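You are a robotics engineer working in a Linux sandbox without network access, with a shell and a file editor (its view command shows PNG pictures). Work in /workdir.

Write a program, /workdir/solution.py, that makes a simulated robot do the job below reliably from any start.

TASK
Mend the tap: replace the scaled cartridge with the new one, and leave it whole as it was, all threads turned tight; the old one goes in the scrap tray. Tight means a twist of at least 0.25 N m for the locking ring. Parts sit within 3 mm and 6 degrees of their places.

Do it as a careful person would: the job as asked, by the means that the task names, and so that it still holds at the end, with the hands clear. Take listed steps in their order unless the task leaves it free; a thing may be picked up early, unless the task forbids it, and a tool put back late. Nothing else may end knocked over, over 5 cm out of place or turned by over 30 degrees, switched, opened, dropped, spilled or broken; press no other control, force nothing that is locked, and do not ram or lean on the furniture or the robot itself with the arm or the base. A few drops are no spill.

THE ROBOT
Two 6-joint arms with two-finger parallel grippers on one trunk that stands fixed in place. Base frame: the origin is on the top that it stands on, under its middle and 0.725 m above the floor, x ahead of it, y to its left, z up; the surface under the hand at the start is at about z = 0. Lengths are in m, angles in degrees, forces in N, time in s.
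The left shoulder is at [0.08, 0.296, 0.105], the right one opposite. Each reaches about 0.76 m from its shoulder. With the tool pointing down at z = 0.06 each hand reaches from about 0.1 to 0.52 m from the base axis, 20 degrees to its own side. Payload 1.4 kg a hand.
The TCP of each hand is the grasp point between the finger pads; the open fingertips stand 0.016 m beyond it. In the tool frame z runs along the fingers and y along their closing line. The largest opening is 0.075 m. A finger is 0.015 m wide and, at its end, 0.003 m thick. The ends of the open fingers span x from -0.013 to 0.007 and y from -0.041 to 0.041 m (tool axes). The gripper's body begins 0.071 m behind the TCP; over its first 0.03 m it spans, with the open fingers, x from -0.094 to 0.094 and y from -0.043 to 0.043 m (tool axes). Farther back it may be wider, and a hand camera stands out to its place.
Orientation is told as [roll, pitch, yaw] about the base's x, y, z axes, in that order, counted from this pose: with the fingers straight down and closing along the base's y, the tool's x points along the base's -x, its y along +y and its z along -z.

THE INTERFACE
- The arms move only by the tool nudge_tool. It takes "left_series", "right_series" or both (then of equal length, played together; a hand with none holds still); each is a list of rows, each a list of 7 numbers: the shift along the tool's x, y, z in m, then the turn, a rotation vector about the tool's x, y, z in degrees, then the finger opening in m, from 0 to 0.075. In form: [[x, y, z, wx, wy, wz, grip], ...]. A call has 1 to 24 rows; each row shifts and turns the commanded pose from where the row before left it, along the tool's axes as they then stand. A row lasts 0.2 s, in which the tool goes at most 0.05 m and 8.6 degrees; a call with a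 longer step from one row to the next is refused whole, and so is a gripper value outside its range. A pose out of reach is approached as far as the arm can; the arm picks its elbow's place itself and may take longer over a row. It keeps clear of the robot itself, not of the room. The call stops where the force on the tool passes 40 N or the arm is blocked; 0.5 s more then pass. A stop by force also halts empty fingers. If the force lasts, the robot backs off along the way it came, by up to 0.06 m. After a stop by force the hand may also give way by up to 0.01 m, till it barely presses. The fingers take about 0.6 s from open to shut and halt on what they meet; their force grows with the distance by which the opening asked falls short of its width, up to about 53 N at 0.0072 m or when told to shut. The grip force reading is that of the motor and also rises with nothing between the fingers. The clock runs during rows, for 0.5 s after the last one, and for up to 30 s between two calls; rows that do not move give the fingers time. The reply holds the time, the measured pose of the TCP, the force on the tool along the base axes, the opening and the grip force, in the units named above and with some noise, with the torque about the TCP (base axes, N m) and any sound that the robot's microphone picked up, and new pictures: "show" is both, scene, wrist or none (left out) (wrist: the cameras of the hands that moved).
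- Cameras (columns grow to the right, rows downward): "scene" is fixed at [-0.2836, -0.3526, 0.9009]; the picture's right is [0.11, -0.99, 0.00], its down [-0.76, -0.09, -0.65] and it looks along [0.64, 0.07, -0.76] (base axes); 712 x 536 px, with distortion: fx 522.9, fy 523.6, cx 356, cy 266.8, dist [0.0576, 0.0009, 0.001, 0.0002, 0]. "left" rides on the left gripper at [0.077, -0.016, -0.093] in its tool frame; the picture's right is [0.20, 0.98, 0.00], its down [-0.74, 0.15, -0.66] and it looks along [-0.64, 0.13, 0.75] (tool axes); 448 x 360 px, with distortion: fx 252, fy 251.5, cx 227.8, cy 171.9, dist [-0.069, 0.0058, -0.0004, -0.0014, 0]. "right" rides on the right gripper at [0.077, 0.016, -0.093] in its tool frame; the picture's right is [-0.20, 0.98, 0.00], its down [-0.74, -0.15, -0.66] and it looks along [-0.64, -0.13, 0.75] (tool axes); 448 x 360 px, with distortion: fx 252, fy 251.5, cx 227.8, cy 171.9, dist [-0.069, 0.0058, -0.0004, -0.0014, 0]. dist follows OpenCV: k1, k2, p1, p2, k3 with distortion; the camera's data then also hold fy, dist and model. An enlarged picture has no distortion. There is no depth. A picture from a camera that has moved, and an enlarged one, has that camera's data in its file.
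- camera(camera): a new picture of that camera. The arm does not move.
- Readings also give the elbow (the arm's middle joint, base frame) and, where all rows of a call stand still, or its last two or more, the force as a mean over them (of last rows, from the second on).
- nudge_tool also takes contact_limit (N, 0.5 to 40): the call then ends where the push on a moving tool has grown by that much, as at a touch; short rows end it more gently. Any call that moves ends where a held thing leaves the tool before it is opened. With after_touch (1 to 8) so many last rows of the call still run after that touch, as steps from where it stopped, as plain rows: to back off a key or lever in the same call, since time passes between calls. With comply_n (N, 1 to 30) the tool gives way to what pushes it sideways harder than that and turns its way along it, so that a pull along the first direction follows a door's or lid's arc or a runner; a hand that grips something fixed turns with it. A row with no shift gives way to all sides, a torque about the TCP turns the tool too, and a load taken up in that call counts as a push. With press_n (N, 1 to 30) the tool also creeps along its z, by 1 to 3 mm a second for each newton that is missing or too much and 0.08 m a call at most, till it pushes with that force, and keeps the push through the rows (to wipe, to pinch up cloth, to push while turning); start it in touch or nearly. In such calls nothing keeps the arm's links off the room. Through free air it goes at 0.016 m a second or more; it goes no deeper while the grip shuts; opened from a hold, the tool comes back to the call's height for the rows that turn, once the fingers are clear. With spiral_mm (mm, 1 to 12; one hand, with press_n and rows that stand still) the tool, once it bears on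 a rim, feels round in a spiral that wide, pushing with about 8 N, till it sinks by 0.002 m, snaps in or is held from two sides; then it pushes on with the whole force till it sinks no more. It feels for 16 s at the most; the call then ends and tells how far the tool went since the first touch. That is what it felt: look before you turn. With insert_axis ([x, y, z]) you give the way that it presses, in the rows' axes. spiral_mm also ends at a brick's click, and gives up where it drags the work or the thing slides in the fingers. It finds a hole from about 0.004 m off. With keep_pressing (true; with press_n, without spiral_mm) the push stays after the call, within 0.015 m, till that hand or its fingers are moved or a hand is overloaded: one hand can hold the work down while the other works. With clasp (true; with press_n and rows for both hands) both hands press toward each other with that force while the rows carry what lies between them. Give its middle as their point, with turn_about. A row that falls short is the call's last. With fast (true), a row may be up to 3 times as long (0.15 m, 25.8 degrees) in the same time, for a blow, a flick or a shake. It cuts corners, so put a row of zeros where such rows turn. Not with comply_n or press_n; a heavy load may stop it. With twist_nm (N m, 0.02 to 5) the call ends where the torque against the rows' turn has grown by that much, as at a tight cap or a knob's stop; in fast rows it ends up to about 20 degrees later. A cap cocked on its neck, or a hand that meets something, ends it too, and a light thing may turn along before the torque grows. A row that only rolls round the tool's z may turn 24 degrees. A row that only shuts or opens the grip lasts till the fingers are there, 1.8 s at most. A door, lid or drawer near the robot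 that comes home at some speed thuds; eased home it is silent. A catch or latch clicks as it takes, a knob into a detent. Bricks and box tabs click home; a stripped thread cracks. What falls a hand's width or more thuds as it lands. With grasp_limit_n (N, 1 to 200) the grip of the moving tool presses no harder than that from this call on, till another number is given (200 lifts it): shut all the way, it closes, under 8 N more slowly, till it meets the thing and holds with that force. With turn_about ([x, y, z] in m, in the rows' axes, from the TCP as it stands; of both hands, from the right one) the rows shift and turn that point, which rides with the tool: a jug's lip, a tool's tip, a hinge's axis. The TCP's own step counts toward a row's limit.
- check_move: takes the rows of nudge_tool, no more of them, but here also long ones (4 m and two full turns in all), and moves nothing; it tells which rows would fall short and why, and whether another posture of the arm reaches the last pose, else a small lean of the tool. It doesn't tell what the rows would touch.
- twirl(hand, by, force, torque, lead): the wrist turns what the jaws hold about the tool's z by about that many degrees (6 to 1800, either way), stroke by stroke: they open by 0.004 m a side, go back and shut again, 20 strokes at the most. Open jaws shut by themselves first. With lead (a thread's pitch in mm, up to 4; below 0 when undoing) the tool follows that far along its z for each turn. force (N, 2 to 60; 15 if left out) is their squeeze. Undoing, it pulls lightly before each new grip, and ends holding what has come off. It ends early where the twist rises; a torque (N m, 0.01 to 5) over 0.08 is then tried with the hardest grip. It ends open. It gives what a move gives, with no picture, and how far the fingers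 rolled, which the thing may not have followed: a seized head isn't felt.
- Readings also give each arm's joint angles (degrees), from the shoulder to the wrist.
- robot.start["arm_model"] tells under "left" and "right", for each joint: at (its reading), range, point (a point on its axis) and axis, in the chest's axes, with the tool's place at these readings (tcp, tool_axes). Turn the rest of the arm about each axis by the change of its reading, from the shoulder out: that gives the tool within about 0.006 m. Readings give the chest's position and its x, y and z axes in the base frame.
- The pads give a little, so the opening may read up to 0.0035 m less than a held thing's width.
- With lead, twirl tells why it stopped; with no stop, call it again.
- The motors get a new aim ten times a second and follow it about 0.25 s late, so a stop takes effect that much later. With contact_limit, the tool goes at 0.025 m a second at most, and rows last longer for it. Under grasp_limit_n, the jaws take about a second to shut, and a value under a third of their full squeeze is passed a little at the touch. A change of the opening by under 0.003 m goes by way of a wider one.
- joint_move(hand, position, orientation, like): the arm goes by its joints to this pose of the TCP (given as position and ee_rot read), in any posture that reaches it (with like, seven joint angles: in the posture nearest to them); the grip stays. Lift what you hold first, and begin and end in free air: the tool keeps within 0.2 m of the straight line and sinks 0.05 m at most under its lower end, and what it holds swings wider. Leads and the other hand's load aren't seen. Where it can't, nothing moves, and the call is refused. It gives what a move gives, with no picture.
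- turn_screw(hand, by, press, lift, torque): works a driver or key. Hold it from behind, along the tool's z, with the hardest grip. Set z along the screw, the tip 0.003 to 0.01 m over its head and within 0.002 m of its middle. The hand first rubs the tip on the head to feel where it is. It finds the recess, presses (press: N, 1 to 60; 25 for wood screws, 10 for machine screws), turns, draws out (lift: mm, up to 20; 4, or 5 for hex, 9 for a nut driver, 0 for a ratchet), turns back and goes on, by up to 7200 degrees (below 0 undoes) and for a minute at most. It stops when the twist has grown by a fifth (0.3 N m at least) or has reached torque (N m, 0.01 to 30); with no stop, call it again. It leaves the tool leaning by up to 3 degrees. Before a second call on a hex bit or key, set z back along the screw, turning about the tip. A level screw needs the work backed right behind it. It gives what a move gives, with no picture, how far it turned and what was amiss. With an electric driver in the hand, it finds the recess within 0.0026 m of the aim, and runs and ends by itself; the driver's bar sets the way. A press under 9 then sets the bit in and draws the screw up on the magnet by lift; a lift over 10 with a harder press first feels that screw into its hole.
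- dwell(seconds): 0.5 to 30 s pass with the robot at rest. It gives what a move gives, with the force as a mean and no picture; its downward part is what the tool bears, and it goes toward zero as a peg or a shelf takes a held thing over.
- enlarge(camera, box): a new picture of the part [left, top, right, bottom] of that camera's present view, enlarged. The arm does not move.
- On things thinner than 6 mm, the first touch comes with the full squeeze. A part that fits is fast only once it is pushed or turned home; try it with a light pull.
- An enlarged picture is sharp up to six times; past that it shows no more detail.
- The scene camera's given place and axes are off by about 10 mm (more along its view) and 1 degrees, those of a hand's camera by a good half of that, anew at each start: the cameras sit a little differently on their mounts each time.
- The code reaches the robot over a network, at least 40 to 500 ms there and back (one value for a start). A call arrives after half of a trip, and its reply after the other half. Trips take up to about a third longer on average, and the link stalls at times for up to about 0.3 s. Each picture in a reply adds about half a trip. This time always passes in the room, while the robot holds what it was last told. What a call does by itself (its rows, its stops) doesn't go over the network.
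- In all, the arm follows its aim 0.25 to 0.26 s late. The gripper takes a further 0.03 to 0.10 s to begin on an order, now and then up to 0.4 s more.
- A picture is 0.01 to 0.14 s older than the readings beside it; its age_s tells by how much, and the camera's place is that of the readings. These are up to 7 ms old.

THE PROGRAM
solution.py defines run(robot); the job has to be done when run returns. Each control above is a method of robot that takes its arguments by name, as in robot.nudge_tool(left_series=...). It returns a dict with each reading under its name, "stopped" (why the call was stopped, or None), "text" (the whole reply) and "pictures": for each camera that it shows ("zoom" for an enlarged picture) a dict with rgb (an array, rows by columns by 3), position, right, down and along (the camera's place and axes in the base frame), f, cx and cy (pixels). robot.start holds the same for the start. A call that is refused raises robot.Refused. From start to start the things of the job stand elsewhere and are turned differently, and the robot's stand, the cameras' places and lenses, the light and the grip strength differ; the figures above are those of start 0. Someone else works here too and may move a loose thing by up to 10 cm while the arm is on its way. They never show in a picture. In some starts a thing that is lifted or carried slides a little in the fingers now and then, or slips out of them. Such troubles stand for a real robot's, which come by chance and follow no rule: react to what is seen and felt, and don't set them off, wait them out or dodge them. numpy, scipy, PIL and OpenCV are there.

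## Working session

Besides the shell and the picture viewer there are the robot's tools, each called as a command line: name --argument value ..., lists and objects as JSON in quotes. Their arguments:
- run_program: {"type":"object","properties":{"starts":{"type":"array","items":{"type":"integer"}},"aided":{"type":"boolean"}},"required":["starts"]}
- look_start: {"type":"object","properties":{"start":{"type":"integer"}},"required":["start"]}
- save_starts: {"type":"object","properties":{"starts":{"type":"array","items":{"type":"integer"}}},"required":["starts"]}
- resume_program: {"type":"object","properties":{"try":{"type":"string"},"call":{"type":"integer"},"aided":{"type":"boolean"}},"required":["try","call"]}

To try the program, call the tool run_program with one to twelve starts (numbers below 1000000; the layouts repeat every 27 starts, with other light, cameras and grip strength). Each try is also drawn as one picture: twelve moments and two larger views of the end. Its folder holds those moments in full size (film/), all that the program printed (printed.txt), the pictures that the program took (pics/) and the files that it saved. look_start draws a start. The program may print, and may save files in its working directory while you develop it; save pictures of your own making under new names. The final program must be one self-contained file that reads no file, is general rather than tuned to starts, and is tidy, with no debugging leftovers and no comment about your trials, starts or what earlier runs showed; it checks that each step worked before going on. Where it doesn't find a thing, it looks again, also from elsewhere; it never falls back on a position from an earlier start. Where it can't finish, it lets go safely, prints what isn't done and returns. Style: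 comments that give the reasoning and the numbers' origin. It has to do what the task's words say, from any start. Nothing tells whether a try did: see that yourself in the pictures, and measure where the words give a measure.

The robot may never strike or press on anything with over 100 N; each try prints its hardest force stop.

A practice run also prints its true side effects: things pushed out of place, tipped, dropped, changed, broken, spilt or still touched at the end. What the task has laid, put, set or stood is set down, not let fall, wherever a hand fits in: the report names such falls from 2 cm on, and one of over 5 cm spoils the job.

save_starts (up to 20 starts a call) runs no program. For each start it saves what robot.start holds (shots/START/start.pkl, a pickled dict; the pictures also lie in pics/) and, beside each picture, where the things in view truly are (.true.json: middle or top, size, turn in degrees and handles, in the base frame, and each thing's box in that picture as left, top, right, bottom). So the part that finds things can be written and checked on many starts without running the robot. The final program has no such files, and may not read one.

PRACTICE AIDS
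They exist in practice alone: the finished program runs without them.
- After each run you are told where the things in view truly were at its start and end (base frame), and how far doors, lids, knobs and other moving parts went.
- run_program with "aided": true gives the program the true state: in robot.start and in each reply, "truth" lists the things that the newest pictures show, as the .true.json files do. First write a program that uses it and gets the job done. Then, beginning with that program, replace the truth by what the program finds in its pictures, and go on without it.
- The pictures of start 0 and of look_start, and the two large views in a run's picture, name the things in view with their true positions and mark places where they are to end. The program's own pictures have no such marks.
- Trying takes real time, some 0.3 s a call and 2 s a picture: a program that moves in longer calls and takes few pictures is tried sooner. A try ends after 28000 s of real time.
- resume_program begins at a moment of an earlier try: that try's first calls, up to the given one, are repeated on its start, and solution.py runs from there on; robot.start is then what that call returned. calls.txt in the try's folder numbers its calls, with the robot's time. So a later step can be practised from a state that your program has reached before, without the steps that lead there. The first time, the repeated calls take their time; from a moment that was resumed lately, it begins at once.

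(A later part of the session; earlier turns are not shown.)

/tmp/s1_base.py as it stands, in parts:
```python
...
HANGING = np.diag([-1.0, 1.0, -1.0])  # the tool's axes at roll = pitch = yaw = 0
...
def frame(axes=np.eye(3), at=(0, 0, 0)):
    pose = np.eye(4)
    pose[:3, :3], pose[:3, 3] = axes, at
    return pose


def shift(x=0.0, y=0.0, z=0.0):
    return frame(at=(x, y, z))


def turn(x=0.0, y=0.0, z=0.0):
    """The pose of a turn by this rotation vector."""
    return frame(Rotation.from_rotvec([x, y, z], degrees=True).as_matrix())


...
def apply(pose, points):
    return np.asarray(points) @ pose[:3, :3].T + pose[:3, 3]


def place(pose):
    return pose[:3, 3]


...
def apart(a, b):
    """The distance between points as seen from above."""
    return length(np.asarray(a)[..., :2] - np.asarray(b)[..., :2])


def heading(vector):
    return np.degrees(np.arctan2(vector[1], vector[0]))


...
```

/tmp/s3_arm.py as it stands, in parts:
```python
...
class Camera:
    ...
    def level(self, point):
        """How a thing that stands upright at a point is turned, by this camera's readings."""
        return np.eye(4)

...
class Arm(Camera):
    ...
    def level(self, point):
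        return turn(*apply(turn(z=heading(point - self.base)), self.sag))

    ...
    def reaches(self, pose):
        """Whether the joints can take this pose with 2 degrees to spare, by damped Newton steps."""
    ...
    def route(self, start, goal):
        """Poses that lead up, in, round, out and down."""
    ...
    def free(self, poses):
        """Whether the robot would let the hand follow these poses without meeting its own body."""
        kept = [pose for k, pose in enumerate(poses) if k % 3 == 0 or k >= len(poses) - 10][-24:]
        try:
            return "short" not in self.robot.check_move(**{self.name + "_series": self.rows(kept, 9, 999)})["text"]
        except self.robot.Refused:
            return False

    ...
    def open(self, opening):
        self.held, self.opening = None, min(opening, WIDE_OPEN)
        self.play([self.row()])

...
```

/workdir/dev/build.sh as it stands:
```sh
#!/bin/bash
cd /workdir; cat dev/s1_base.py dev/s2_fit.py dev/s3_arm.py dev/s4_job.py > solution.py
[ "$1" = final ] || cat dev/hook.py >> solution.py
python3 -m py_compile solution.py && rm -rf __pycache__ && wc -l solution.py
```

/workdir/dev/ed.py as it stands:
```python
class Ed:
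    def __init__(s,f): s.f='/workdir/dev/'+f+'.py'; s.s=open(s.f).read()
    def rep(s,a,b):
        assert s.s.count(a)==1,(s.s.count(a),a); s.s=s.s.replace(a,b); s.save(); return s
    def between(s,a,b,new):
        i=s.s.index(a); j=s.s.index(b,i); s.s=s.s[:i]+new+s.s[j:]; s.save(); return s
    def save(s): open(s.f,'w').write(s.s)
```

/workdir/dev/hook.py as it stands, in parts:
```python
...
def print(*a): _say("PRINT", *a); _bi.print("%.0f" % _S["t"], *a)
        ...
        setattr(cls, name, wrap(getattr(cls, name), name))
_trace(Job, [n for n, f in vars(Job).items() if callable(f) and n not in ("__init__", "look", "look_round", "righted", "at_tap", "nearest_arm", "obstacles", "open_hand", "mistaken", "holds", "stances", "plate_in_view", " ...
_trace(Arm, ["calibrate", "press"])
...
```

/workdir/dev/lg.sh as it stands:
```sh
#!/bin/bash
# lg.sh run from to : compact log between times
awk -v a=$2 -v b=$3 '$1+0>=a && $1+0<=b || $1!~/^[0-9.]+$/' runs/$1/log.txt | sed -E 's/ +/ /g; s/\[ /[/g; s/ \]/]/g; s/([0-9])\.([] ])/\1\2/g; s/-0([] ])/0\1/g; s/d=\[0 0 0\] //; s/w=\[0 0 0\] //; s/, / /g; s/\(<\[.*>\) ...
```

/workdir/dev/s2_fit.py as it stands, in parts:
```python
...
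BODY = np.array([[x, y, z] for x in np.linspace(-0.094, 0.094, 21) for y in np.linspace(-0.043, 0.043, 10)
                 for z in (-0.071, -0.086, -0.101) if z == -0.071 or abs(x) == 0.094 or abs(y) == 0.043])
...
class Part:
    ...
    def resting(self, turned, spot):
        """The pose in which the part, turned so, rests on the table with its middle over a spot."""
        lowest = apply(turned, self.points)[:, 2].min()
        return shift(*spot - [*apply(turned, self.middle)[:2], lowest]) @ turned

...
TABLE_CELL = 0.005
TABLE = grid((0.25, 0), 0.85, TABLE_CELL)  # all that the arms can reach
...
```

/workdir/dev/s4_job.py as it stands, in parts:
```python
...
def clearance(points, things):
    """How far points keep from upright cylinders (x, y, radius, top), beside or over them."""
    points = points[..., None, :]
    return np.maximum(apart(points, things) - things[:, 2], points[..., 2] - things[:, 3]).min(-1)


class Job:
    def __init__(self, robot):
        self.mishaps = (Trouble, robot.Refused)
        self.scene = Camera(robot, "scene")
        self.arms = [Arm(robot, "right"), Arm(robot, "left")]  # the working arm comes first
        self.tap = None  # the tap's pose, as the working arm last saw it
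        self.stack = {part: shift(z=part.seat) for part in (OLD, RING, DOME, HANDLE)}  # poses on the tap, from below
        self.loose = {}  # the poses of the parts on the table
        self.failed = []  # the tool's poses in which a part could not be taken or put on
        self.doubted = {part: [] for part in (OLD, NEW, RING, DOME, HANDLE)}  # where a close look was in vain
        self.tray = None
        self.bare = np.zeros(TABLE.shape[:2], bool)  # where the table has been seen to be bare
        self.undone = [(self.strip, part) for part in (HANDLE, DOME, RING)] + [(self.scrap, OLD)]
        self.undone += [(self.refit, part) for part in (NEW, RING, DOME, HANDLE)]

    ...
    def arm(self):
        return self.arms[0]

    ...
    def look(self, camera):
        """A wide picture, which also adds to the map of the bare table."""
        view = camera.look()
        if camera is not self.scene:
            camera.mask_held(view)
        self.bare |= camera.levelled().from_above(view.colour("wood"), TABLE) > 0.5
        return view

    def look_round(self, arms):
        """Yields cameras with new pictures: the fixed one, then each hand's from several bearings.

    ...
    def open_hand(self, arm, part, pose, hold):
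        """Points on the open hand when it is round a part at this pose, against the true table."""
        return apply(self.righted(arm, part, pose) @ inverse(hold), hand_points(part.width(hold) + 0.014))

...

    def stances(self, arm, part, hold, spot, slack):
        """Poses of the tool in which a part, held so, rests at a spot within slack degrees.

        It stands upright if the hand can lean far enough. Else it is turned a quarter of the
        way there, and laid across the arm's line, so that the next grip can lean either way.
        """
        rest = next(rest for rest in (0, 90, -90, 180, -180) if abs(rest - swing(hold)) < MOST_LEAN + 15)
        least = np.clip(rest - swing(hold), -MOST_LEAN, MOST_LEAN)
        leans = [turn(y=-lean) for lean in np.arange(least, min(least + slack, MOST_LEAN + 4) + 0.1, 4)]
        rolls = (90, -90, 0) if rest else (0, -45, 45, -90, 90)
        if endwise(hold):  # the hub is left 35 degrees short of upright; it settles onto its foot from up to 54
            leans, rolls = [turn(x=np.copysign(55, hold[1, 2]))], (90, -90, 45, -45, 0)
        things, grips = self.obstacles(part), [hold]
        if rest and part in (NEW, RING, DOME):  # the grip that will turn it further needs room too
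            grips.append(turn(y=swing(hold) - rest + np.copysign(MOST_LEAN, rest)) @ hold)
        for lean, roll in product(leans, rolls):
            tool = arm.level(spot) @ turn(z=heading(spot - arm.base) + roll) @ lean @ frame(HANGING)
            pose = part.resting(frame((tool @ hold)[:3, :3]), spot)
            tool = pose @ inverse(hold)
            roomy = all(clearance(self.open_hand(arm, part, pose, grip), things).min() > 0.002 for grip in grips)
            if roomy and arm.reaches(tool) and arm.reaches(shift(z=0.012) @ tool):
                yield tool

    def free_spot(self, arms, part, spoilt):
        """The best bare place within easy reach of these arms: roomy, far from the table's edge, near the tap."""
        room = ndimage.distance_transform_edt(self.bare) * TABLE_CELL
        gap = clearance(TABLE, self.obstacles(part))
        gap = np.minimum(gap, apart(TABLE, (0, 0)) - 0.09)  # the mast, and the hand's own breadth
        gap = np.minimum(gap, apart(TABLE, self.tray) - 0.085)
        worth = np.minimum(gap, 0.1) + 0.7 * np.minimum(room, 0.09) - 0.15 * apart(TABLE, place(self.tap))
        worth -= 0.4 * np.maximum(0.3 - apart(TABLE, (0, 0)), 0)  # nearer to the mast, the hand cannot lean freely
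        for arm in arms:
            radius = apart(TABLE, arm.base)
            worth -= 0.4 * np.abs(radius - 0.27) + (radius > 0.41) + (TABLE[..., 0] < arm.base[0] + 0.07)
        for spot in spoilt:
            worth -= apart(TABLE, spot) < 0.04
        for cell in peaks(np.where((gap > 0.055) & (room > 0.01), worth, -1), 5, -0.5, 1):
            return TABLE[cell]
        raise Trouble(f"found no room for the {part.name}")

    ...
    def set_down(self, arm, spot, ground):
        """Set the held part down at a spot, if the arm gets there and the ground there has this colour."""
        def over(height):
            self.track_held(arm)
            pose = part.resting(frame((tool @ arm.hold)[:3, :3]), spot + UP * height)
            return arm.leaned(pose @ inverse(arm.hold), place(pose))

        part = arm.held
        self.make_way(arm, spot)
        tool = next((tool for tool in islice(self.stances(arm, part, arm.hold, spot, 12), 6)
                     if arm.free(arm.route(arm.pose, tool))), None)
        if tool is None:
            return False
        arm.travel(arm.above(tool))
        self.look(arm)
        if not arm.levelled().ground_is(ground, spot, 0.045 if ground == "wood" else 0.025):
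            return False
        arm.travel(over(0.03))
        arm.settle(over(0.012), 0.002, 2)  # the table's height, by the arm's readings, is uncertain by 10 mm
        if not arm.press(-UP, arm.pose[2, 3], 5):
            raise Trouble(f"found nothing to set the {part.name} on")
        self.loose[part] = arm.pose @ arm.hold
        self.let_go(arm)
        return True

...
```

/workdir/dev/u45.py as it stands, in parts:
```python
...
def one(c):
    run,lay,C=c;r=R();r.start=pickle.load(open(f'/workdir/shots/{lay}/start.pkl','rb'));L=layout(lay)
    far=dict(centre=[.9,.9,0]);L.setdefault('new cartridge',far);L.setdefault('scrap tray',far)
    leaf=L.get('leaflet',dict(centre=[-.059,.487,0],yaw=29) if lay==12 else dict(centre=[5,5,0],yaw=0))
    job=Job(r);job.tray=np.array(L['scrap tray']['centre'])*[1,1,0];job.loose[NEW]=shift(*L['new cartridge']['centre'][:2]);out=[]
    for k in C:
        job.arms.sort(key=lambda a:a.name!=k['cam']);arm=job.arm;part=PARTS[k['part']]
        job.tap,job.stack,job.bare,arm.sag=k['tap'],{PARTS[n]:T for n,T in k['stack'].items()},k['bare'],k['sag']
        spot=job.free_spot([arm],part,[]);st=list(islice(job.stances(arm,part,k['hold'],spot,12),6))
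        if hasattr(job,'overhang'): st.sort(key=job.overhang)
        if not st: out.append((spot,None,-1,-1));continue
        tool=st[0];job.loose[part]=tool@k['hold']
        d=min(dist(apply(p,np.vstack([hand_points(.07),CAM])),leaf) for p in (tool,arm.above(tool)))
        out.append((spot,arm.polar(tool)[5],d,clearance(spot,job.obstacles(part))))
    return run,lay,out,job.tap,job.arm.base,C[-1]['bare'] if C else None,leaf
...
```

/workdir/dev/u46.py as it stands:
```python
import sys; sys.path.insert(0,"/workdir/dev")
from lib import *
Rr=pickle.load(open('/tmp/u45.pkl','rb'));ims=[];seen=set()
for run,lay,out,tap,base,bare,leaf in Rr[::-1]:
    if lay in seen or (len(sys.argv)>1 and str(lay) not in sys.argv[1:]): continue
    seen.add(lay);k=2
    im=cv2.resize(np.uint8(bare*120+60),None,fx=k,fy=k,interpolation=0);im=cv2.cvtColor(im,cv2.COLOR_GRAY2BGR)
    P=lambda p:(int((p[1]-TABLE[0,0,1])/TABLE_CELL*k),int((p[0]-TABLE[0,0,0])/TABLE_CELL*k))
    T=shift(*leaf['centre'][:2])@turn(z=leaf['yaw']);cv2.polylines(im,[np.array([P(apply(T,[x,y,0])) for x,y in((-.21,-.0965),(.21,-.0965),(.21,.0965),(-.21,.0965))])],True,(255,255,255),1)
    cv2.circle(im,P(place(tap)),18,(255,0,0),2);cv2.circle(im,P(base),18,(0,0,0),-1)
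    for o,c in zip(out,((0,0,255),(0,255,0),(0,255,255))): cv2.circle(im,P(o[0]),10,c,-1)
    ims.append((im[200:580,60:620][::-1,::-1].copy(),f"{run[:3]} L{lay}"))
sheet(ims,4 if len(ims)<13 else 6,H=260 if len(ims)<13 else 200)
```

View /tmp/m.png

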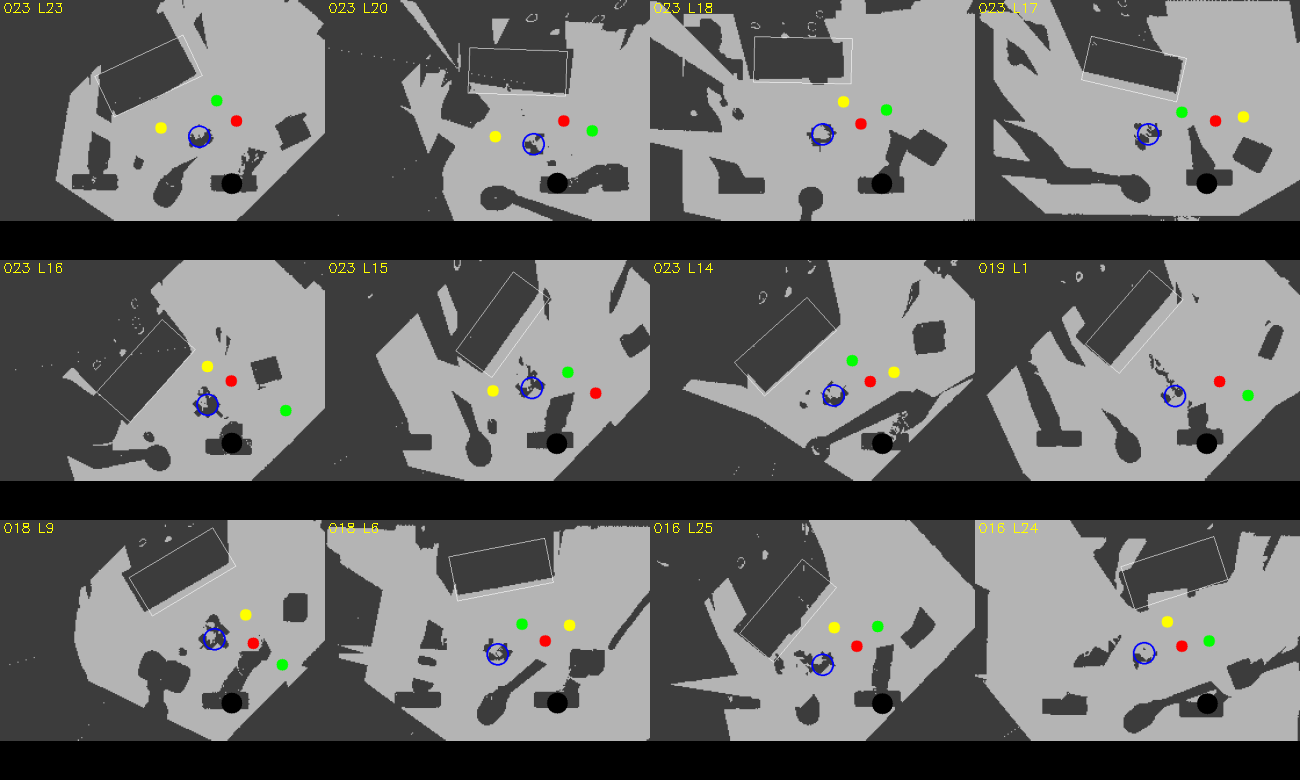

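```bash
cd /workdir && cat > /tmp/e.py <<'EOF'
exec(open('/workdir/dev/ed.py').read())
e=Ed('s4_job')
e.rep('''    def free_spot(self, arms, part, spoilt):
        """The best bare place within easy reach of these arms: roomy, far from the table's edge, near the tap."""
        room = ndimage.distance_transform_edt(self.bare) * TABLE_CELL
''','''    def margins(self):
        """How far each place keeps from the leaflet and the table's edge; an arm's shadow is under 0.12 wide."""
        broad = ndimage.distance_transform_edt(~self.bare) * TABLE_CELL > 0.06
        return ndimage.distance_transform_edt(~broad) * TABLE_CELL - 0.06

    def overhang(self, tool):
        """By how many whole centimetres the gripper's body stands out over the leaflet or the table's edge."""
        rows, columns, _ = (apply(tool, BODY) - TABLE[0, 0]).T / TABLE_CELL
        return max(0, round(-100 * ndimage.map_coordinates(self.margins(), [rows, columns], order=0).min()))

    def free_spot(self, arms, part, spoilt):
        """The best bare place within easy reach of these arms: roomy, far from the leaflet, near the tap."""
        room = ndimage.distance_transform_edt(self.bare) * TABLE_CELL
''')
e.rep('''        worth = np.minimum(gap, 0.1) + 0.7 * np.minimum(room, 0.09) - 0.15 * apart(TABLE, place(self.tap))
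''','''        worth = np.minimum(gap, 0.1) + 0.3 * np.minimum(room, 0.06) + 0.8 * np.minimum(self.margins(), 0.13)
        worth -= 0.15 * apart(TABLE, place(self.tap))
''')
e.rep('''        tool = next((tool for tool in islice(self.stances(arm, part, arm.hold, spot, 12), 6)
                     if arm.free(arm.route(arm.pose, tool))), None)
''','''        tools = sorted(islice(self.stances(arm, part, arm.hold, spot, 12), 6), key=self.overhang)
        tool = next((tool for tool in tools if arm.free(arm.route(arm.pose, tool))), None)
''')
EOF
python3 /tmp/e.py && python3 dev/u45.py && python3 dev/u46.py
```

```text
leaf [  22.   49.   59.  113.  207.  381. 6930.]
gap [ 68.  86.  95.  99. 101. 104. 252.]
radius [159. 169. 247. 269. 271. 363. 389.]
mast [217. 263. 298. 387. 463. 524. 592.]
roll [ 0.  0.  0.  0.  0.  0. 88.]
018_start126 18 2 [ 415. -140.] roll 0 d 22 gap 100
```

View /tmp/m.png

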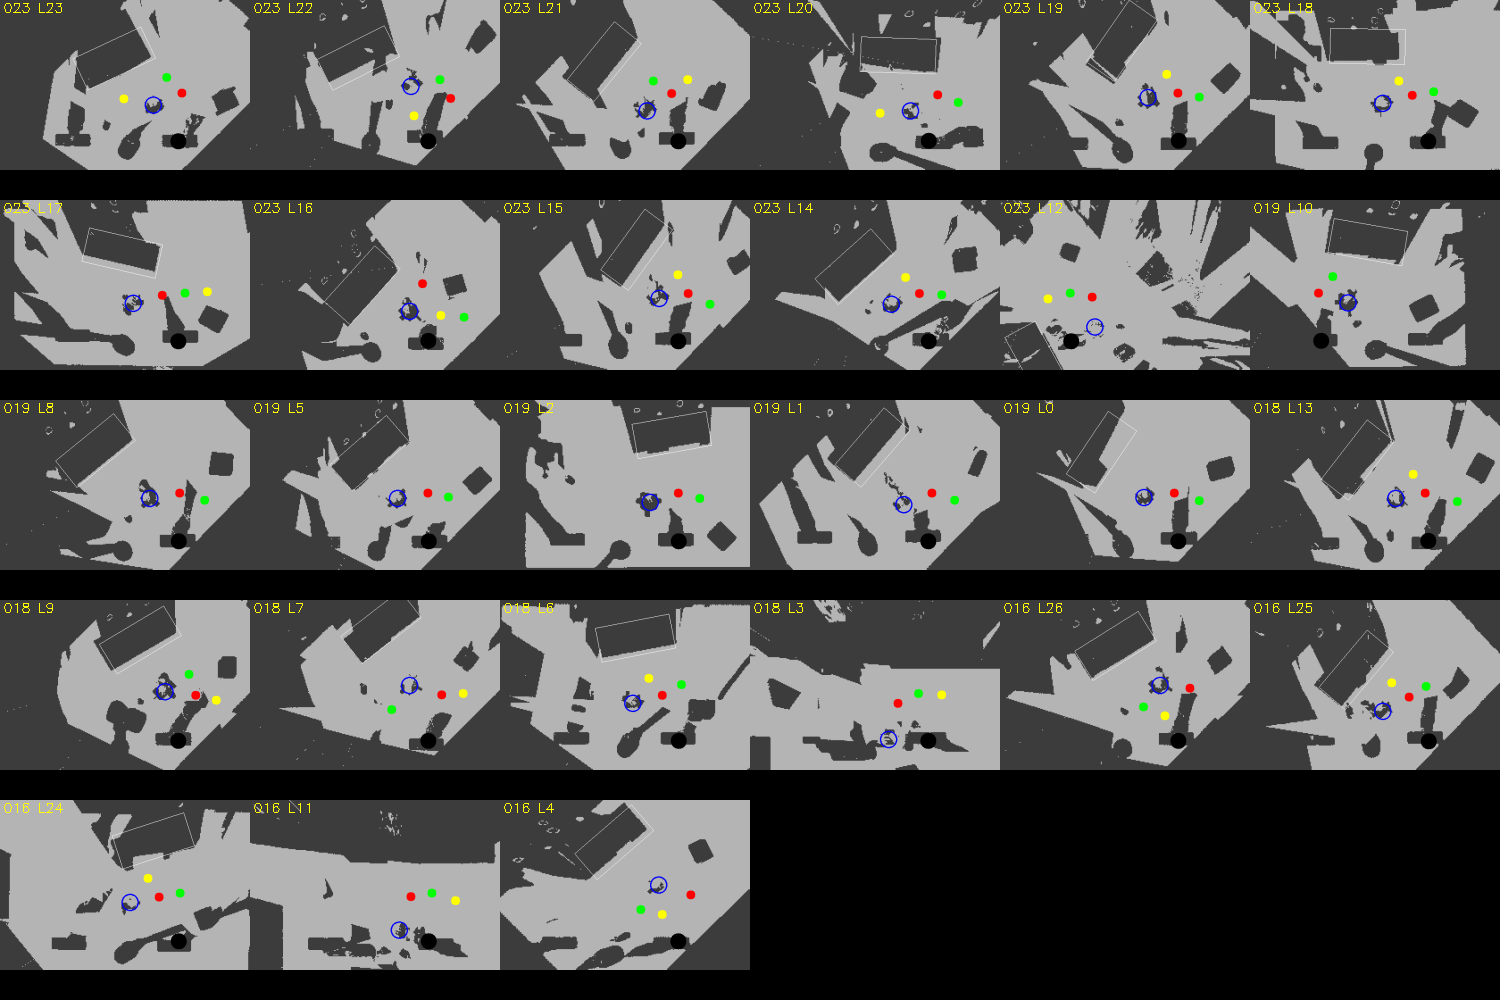

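```bash
cd /workdir && cat > /tmp/e.py <<'EOF'
exec(open('/workdir/dev/ed.py').read())
e=Ed('s4_job')
e.between('    def margins(self):','    def free_spot(','')
e.rep('''        tools = sorted(islice(self.stances(arm, part, arm.hold, spot, 12), 6), key=self.overhang)
        tool = next((tool for tool in tools if arm.free(arm.route(arm.pose, tool))), None)
''','''        tool = next((tool for tool in islice(self.stances(arm, part, arm.hold, spot, 12), 6)
                     if arm.free(arm.route(arm.pose, tool))), None)
''')
e.rep('np.minimum(self.margins(), 0.13)','np.minimum(self.margins, 0.13)')
e.rep('''        self.bare = np.zeros(TABLE.shape[:2], bool)  # where the table has been seen to be bare
''','''        self.bare = np.zeros(TABLE.shape[:2], bool)  # where the table has been seen to be bare
        self.margins = None  # how far each place on it keeps from the leaflet and from the table's edge
''')
e.rep('''TABLE) > 0.5
        return view
''','''TABLE) > 0.5
        broad = ndimage.distance_transform_edt(~self.bare) * TABLE_CELL > 0.06  # what an arm hides is narrower
        self.margins = ndimage.distance_transform_edt(~broad) * TABLE_CELL - 0.06
        return view
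''')
e.rep('''    def stances(self''','''    def overhang(self, tool):
        """By how many centimetres the gripper's body may stand out over the leaflet; the map is good to 3."""
        cells = (apply(tool, BODY) - TABLE[0, 0])[:, :2].T / TABLE_CELL
        return max(0, round(3 - 100 * ndimage.map_coordinates(self.margins, cells, order=0).min()))

    def stances(self''')
e.between('''        for lean, roll in product(leans, rolls):''','''    def free_spot(''','''        for lean in leans:
            tools = [arm.level(spot) @ turn(z=heading(spot - arm.base) + roll) @ lean @ frame(HANGING) for roll in rolls]
            poses = [part.resting(frame((tool @ hold)[:3, :3]), spot) for tool in tools]
            for pose in sorted(poses, key=lambda pose: self.overhang(pose @ inverse(hold))):
                tool = pose @ inverse(hold)
                roomy = all(clearance(self.open_hand(arm, part, pose, grip), things).min() > 0.002 for grip in grips)
                if roomy and arm.reaches(tool) and arm.reaches(shift(z=0.012) @ tool):
                    yield tool

''')
s=open('/workdir/dev/u45.py').read()
s=s.replace("        if hasattr(job,'overhang'): st.sort(key=job.overhang)\n","").replace("        spot=job.free_spot","        broad=ndimage.distance_transform_edt(~job.bare)*TABLE_CELL>0.06;job.margins=ndimage.distance_transform_edt(~broad)*TABLE_CELL-0.06\n        spot=job.free_spot")
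s+="    print([(r[1],round(o[1])) for r in Rr for o in r[2] if o[1] is None or abs(o[1])>10])\n"
open('/workdir/dev/u45.py','w').write(s)
s=open('/workdir/dev/hook.py').read().replace('"open_hand", ','"open_hand", "overhang", ');open('/workdir/dev/hook.py','w').write(s)
EOF
python3 /tmp/e.py && python3 dev/u45.py
for r in 203:470:490 204:270:285 207:275:295 206:250:290; do IFS=: read a b c <<< "$r"; echo "== $a"; dev/lg.sh 023_start$a $b $c 140 | grep -E "seek|fit|PRINT|LOCATE|PICK" | head -12; done
```

```text
leaf [  22.   49.   59.  113.  207.  381. 6930.]
gap [ 68.  86.  95.  99. 101. 104. 252.]
radius [159. 169. 247. 269. 271. 363. 389.]
mast [217. 263. 298. 387. 463. 524. 592.]
roll [ 0.  0.  0.  0.  0.  0. 88.]
018_start126 18 2 [ 415. -140.] roll 0 d 22 gap 100
[(19, 88)]
== 203
 470.4 seek v98 1.00/120 [0.3 0.6 -0.3][0.3 0 0] -> <[268.2 -93.2 3.6][-0.7 -0.5 -43.6]>
 470.4 seek v98 seated 0.65/31 [-0.2 -0.3 -11.6][0.1 -0.1 0] -> <[268 -92.5 56.7][-0.5 -0.6 -43.6]>
 470.4 LOCATE right handle
 474.9 seek v100 o 0.61/130 [2.7 -2.9 -6.9][0.2 -1.4 -80] -> <[327.4 -253.9 -6.5][0.4 -1.4 -80]>
 474.9 seek v100 handle 0.84/89 [0.2 1.7 -2.6][0.6 -0.3 -0.1] -> <[329.2 -253.8 -9.1][1 -1.7 -80]>
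 474.9 PICK_UP right handle <[0 0 22][180 0 -90]>
 480.4 seek v101 handle 0.48/63 [-12.1 -31.4 3.6][0 0.5 2.3] -> <[292.9 -247.5 -1.5][0.9 -1.2 -77.7]>
 482.4 seek v102 handle 0.24/35 [-7.5 -15.7 -11.7][0 -0.2 -4.3] -> <[276.2 -243.7 -13.6][0.9 -1.4 -82]>
 482.4 PRINT Trouble: the handle is not where it was.
 486.0 LOCATE right handle
 487.5 seek v104 o 0.61/92 [-37.1 1.6 -4.2][0.1 0.4 -75.2] -> <[255.4 -245.8 -3.6][-0.8 -0.1 -75.2]>
 487.5 seek v104 handle 0.73/56 [0.3 2.8 -4][2.1 0 -0.3] -> <[258.1 -245.5 -7.6][1.2 -0.1 -75.4]>
== 204
 274.0 seek v62 o 0.57/165 [-3.3 5.8 -3][-0.9 0.4 0] -> <[281.5 -18.5 -2][0.4 1.5 0]>
 274.0 seek v62 ring 0.91/132 [0.1 0.1 -0.3][-0.1 -0.1 0.1] -> <[281.6 -18.5 -2.3][0.3 1.4 0.1]>
 274.0 PICK_UP right locking ring <[0 0 22][-180 0 -120]>
 278.8 seek v63 ring 0.17/13 [-8.8 27 21.9][0 0 0] -> <[273.3 8.4 19.9][0.3 1.3 0.1]>
 278.8 PRINT Trouble: the locking ring is not where it was.
 283.1 LOCATE right locking ring
 285.0 seek v65 o 0.14/40 [-3.8 43.4 -1.3][-0.6 -2.4 0.1] -> <[277.9 25.2 0.5][0.7 -1.3 0]>
 285.0 seek v65 ring 0.21/30 [3 4.9 -7.5][-0.4 -1.1 0.6] -> <[281.1 30.2 -6.9][0.2 -2.4 0.6]>
 285.0 seek v65 o 0.19/55 [-3.1 51.3 11.3][102 -0.6 -0.7] -> <[280.3 32.7 29.6][-99.7 88.6 158.3]>
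 285.0 seek v65 ring 0.27/39 [5.5 2.2 -4][-1 -1 0.8] -> <[283.2 36.2 24][-36.1 89 -137]>
 285.0 seek v65 ring 0.27/39 [9.3 43 6.6][83.5 1.9 -158.6] -> <[287.3 24.7 14][-2.8 28.4 179.4]>
 285.0 seek v65 ring 0.26/37 [0.5 -3.6 2.9][-1.9 -2.1 0.7] -> <[285.5 28.2 16.4][-4.3 26.4 -179.7]>
== 207
 279.7 seek v51 1.00/72 [-22 12.6 21.6][-0.3 0 0] -> <[-4 8.8 0.5][-0.3 0 0]>
 279.7 seek v53 o 0.60/130 [18.8 2.2 4][1.3 -0.9 0.1] -> <[366 312.9 4][1.2 -0.9 0.1]>
 279.7 seek v53 new_cartridge 0.94/103 [0.4 0.1 -0.6][0 0 0] -> <[366.4 312.9 3.4][1.3 -1 0.1]>
 279.7 PICK_UP left new cartridge <[0 0 41][180 0 180]>
 287.0 seek v54 new_cartridge 0.00/0 [24.4 20.5 23.1][0 0 0] -> <[390.4 332.9 27.4][1.3 -1 0.1]>
 287.0 PRINT Trouble: the new cartridge is not where it was.
 291.1 LOCATE left new cartridge
 293.5 seek v56 o 0.00/1 [-27.9 -40 0.1][0 0 0] -> <[338.2 272.5 0.1][0 0 0]>
 293.5 seek v56 new_cartridge 0.01/1 [8.9 -2.1 -12.7][0 0 0] -> <[347.1 270.4 -12.6][0 0 0]>
 293.5 seek v56 o 0.03/6 [0.1 -54 5.7][-90.5 0 0] -> <[353.9 258.6 17.4][180 90 -89.5]>
 293.5 seek v56 new_cartridge 0.06/6 [-7.8 4.2 3][-0.3 0.3 -0.1] -> <[349.7 261.5 25.2][-171.4 89.6 -80.5]>
 293.5 seek v57 o 0.56/119 [4.7 1.4 4.2][1 -0.9 0] -> <[299.7 386.4 4.2][1 -0.9 0]>
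== 206
 252.4 seek v57 new_cartridge 0.65/69 [0.1 -0.9 0.4][-0.5 -0.1 0.1] -> <[187.3 -14.6 5.1][1 2.3 0.1]>
 254.8 seek v58 new_cartridge 0.65/70 [-0.5 0.3 -0.3][-0.1 0.1 0] -> <[186.8 -14.3 4.8][0.9 2.5 0.2]>
 258.3 fit v59 new_cartridge 0.72/59 [0 -1.3 -1.2][0.3 0.2 -0.1] -> <[187.6 -15.9 25.8][0.5 2.7 0.4]>
 258.3 seek v59 new_cartridge 0.71/58 [0 -15.7 1.3][-20.1 0.2 0] -> <[187.6 -16 25.5][0.2 2.7 0.4]>
 262.2 PRINT Trouble: the new cartridge slipped.
 268.2 seek v61 0.88/117 [-2.1 -1.1 -1.9][0.2 -0.4 0.1] -> <[270.2 -44.4 2.3][-1.4 1.7 -88.8]>
 268.2 seek v61 seated 0.10/8 [0.1 0.1 -8.4][0 0 0] -> <[271.4 -45.8 47.8][-1.4 1.7 -88.8]>
 268.2 seek v61 seated 0.26/26 [7.9 -2.5 -17.7][26.1 20.2 -1.9] -> <[272.1 -53.6 46.1][36.2 20.9 -82.8]>
 268.2 LOCATE right new cartridge
 272.5 seek v63 o 0.54/117 [-28.5 -2.3 2.3][-0.2 0.4 0] -> <[174 -95.5 3.6][1.3 2 0]>
 272.5 seek v63 new_cartridge 0.94/102 [0.1 0.1 -0.4][-0.1 0 0] -> <[174.1 -95.4 3.2][1.2 2.1 0.1]>
 272.5 PICK_UP right new cartridge <[0 0 41][180 0 -105]>
```

```bash
cd /workdir && cat dev/test.off; cp dev/test.off dev/test.json; dev/build.sh
```

```text
{"drop":["handle","cover dome","locking ring","scaled cartridge","new cartridge"],"p":0.6,"natural":0.4}
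1923 solution.py
```

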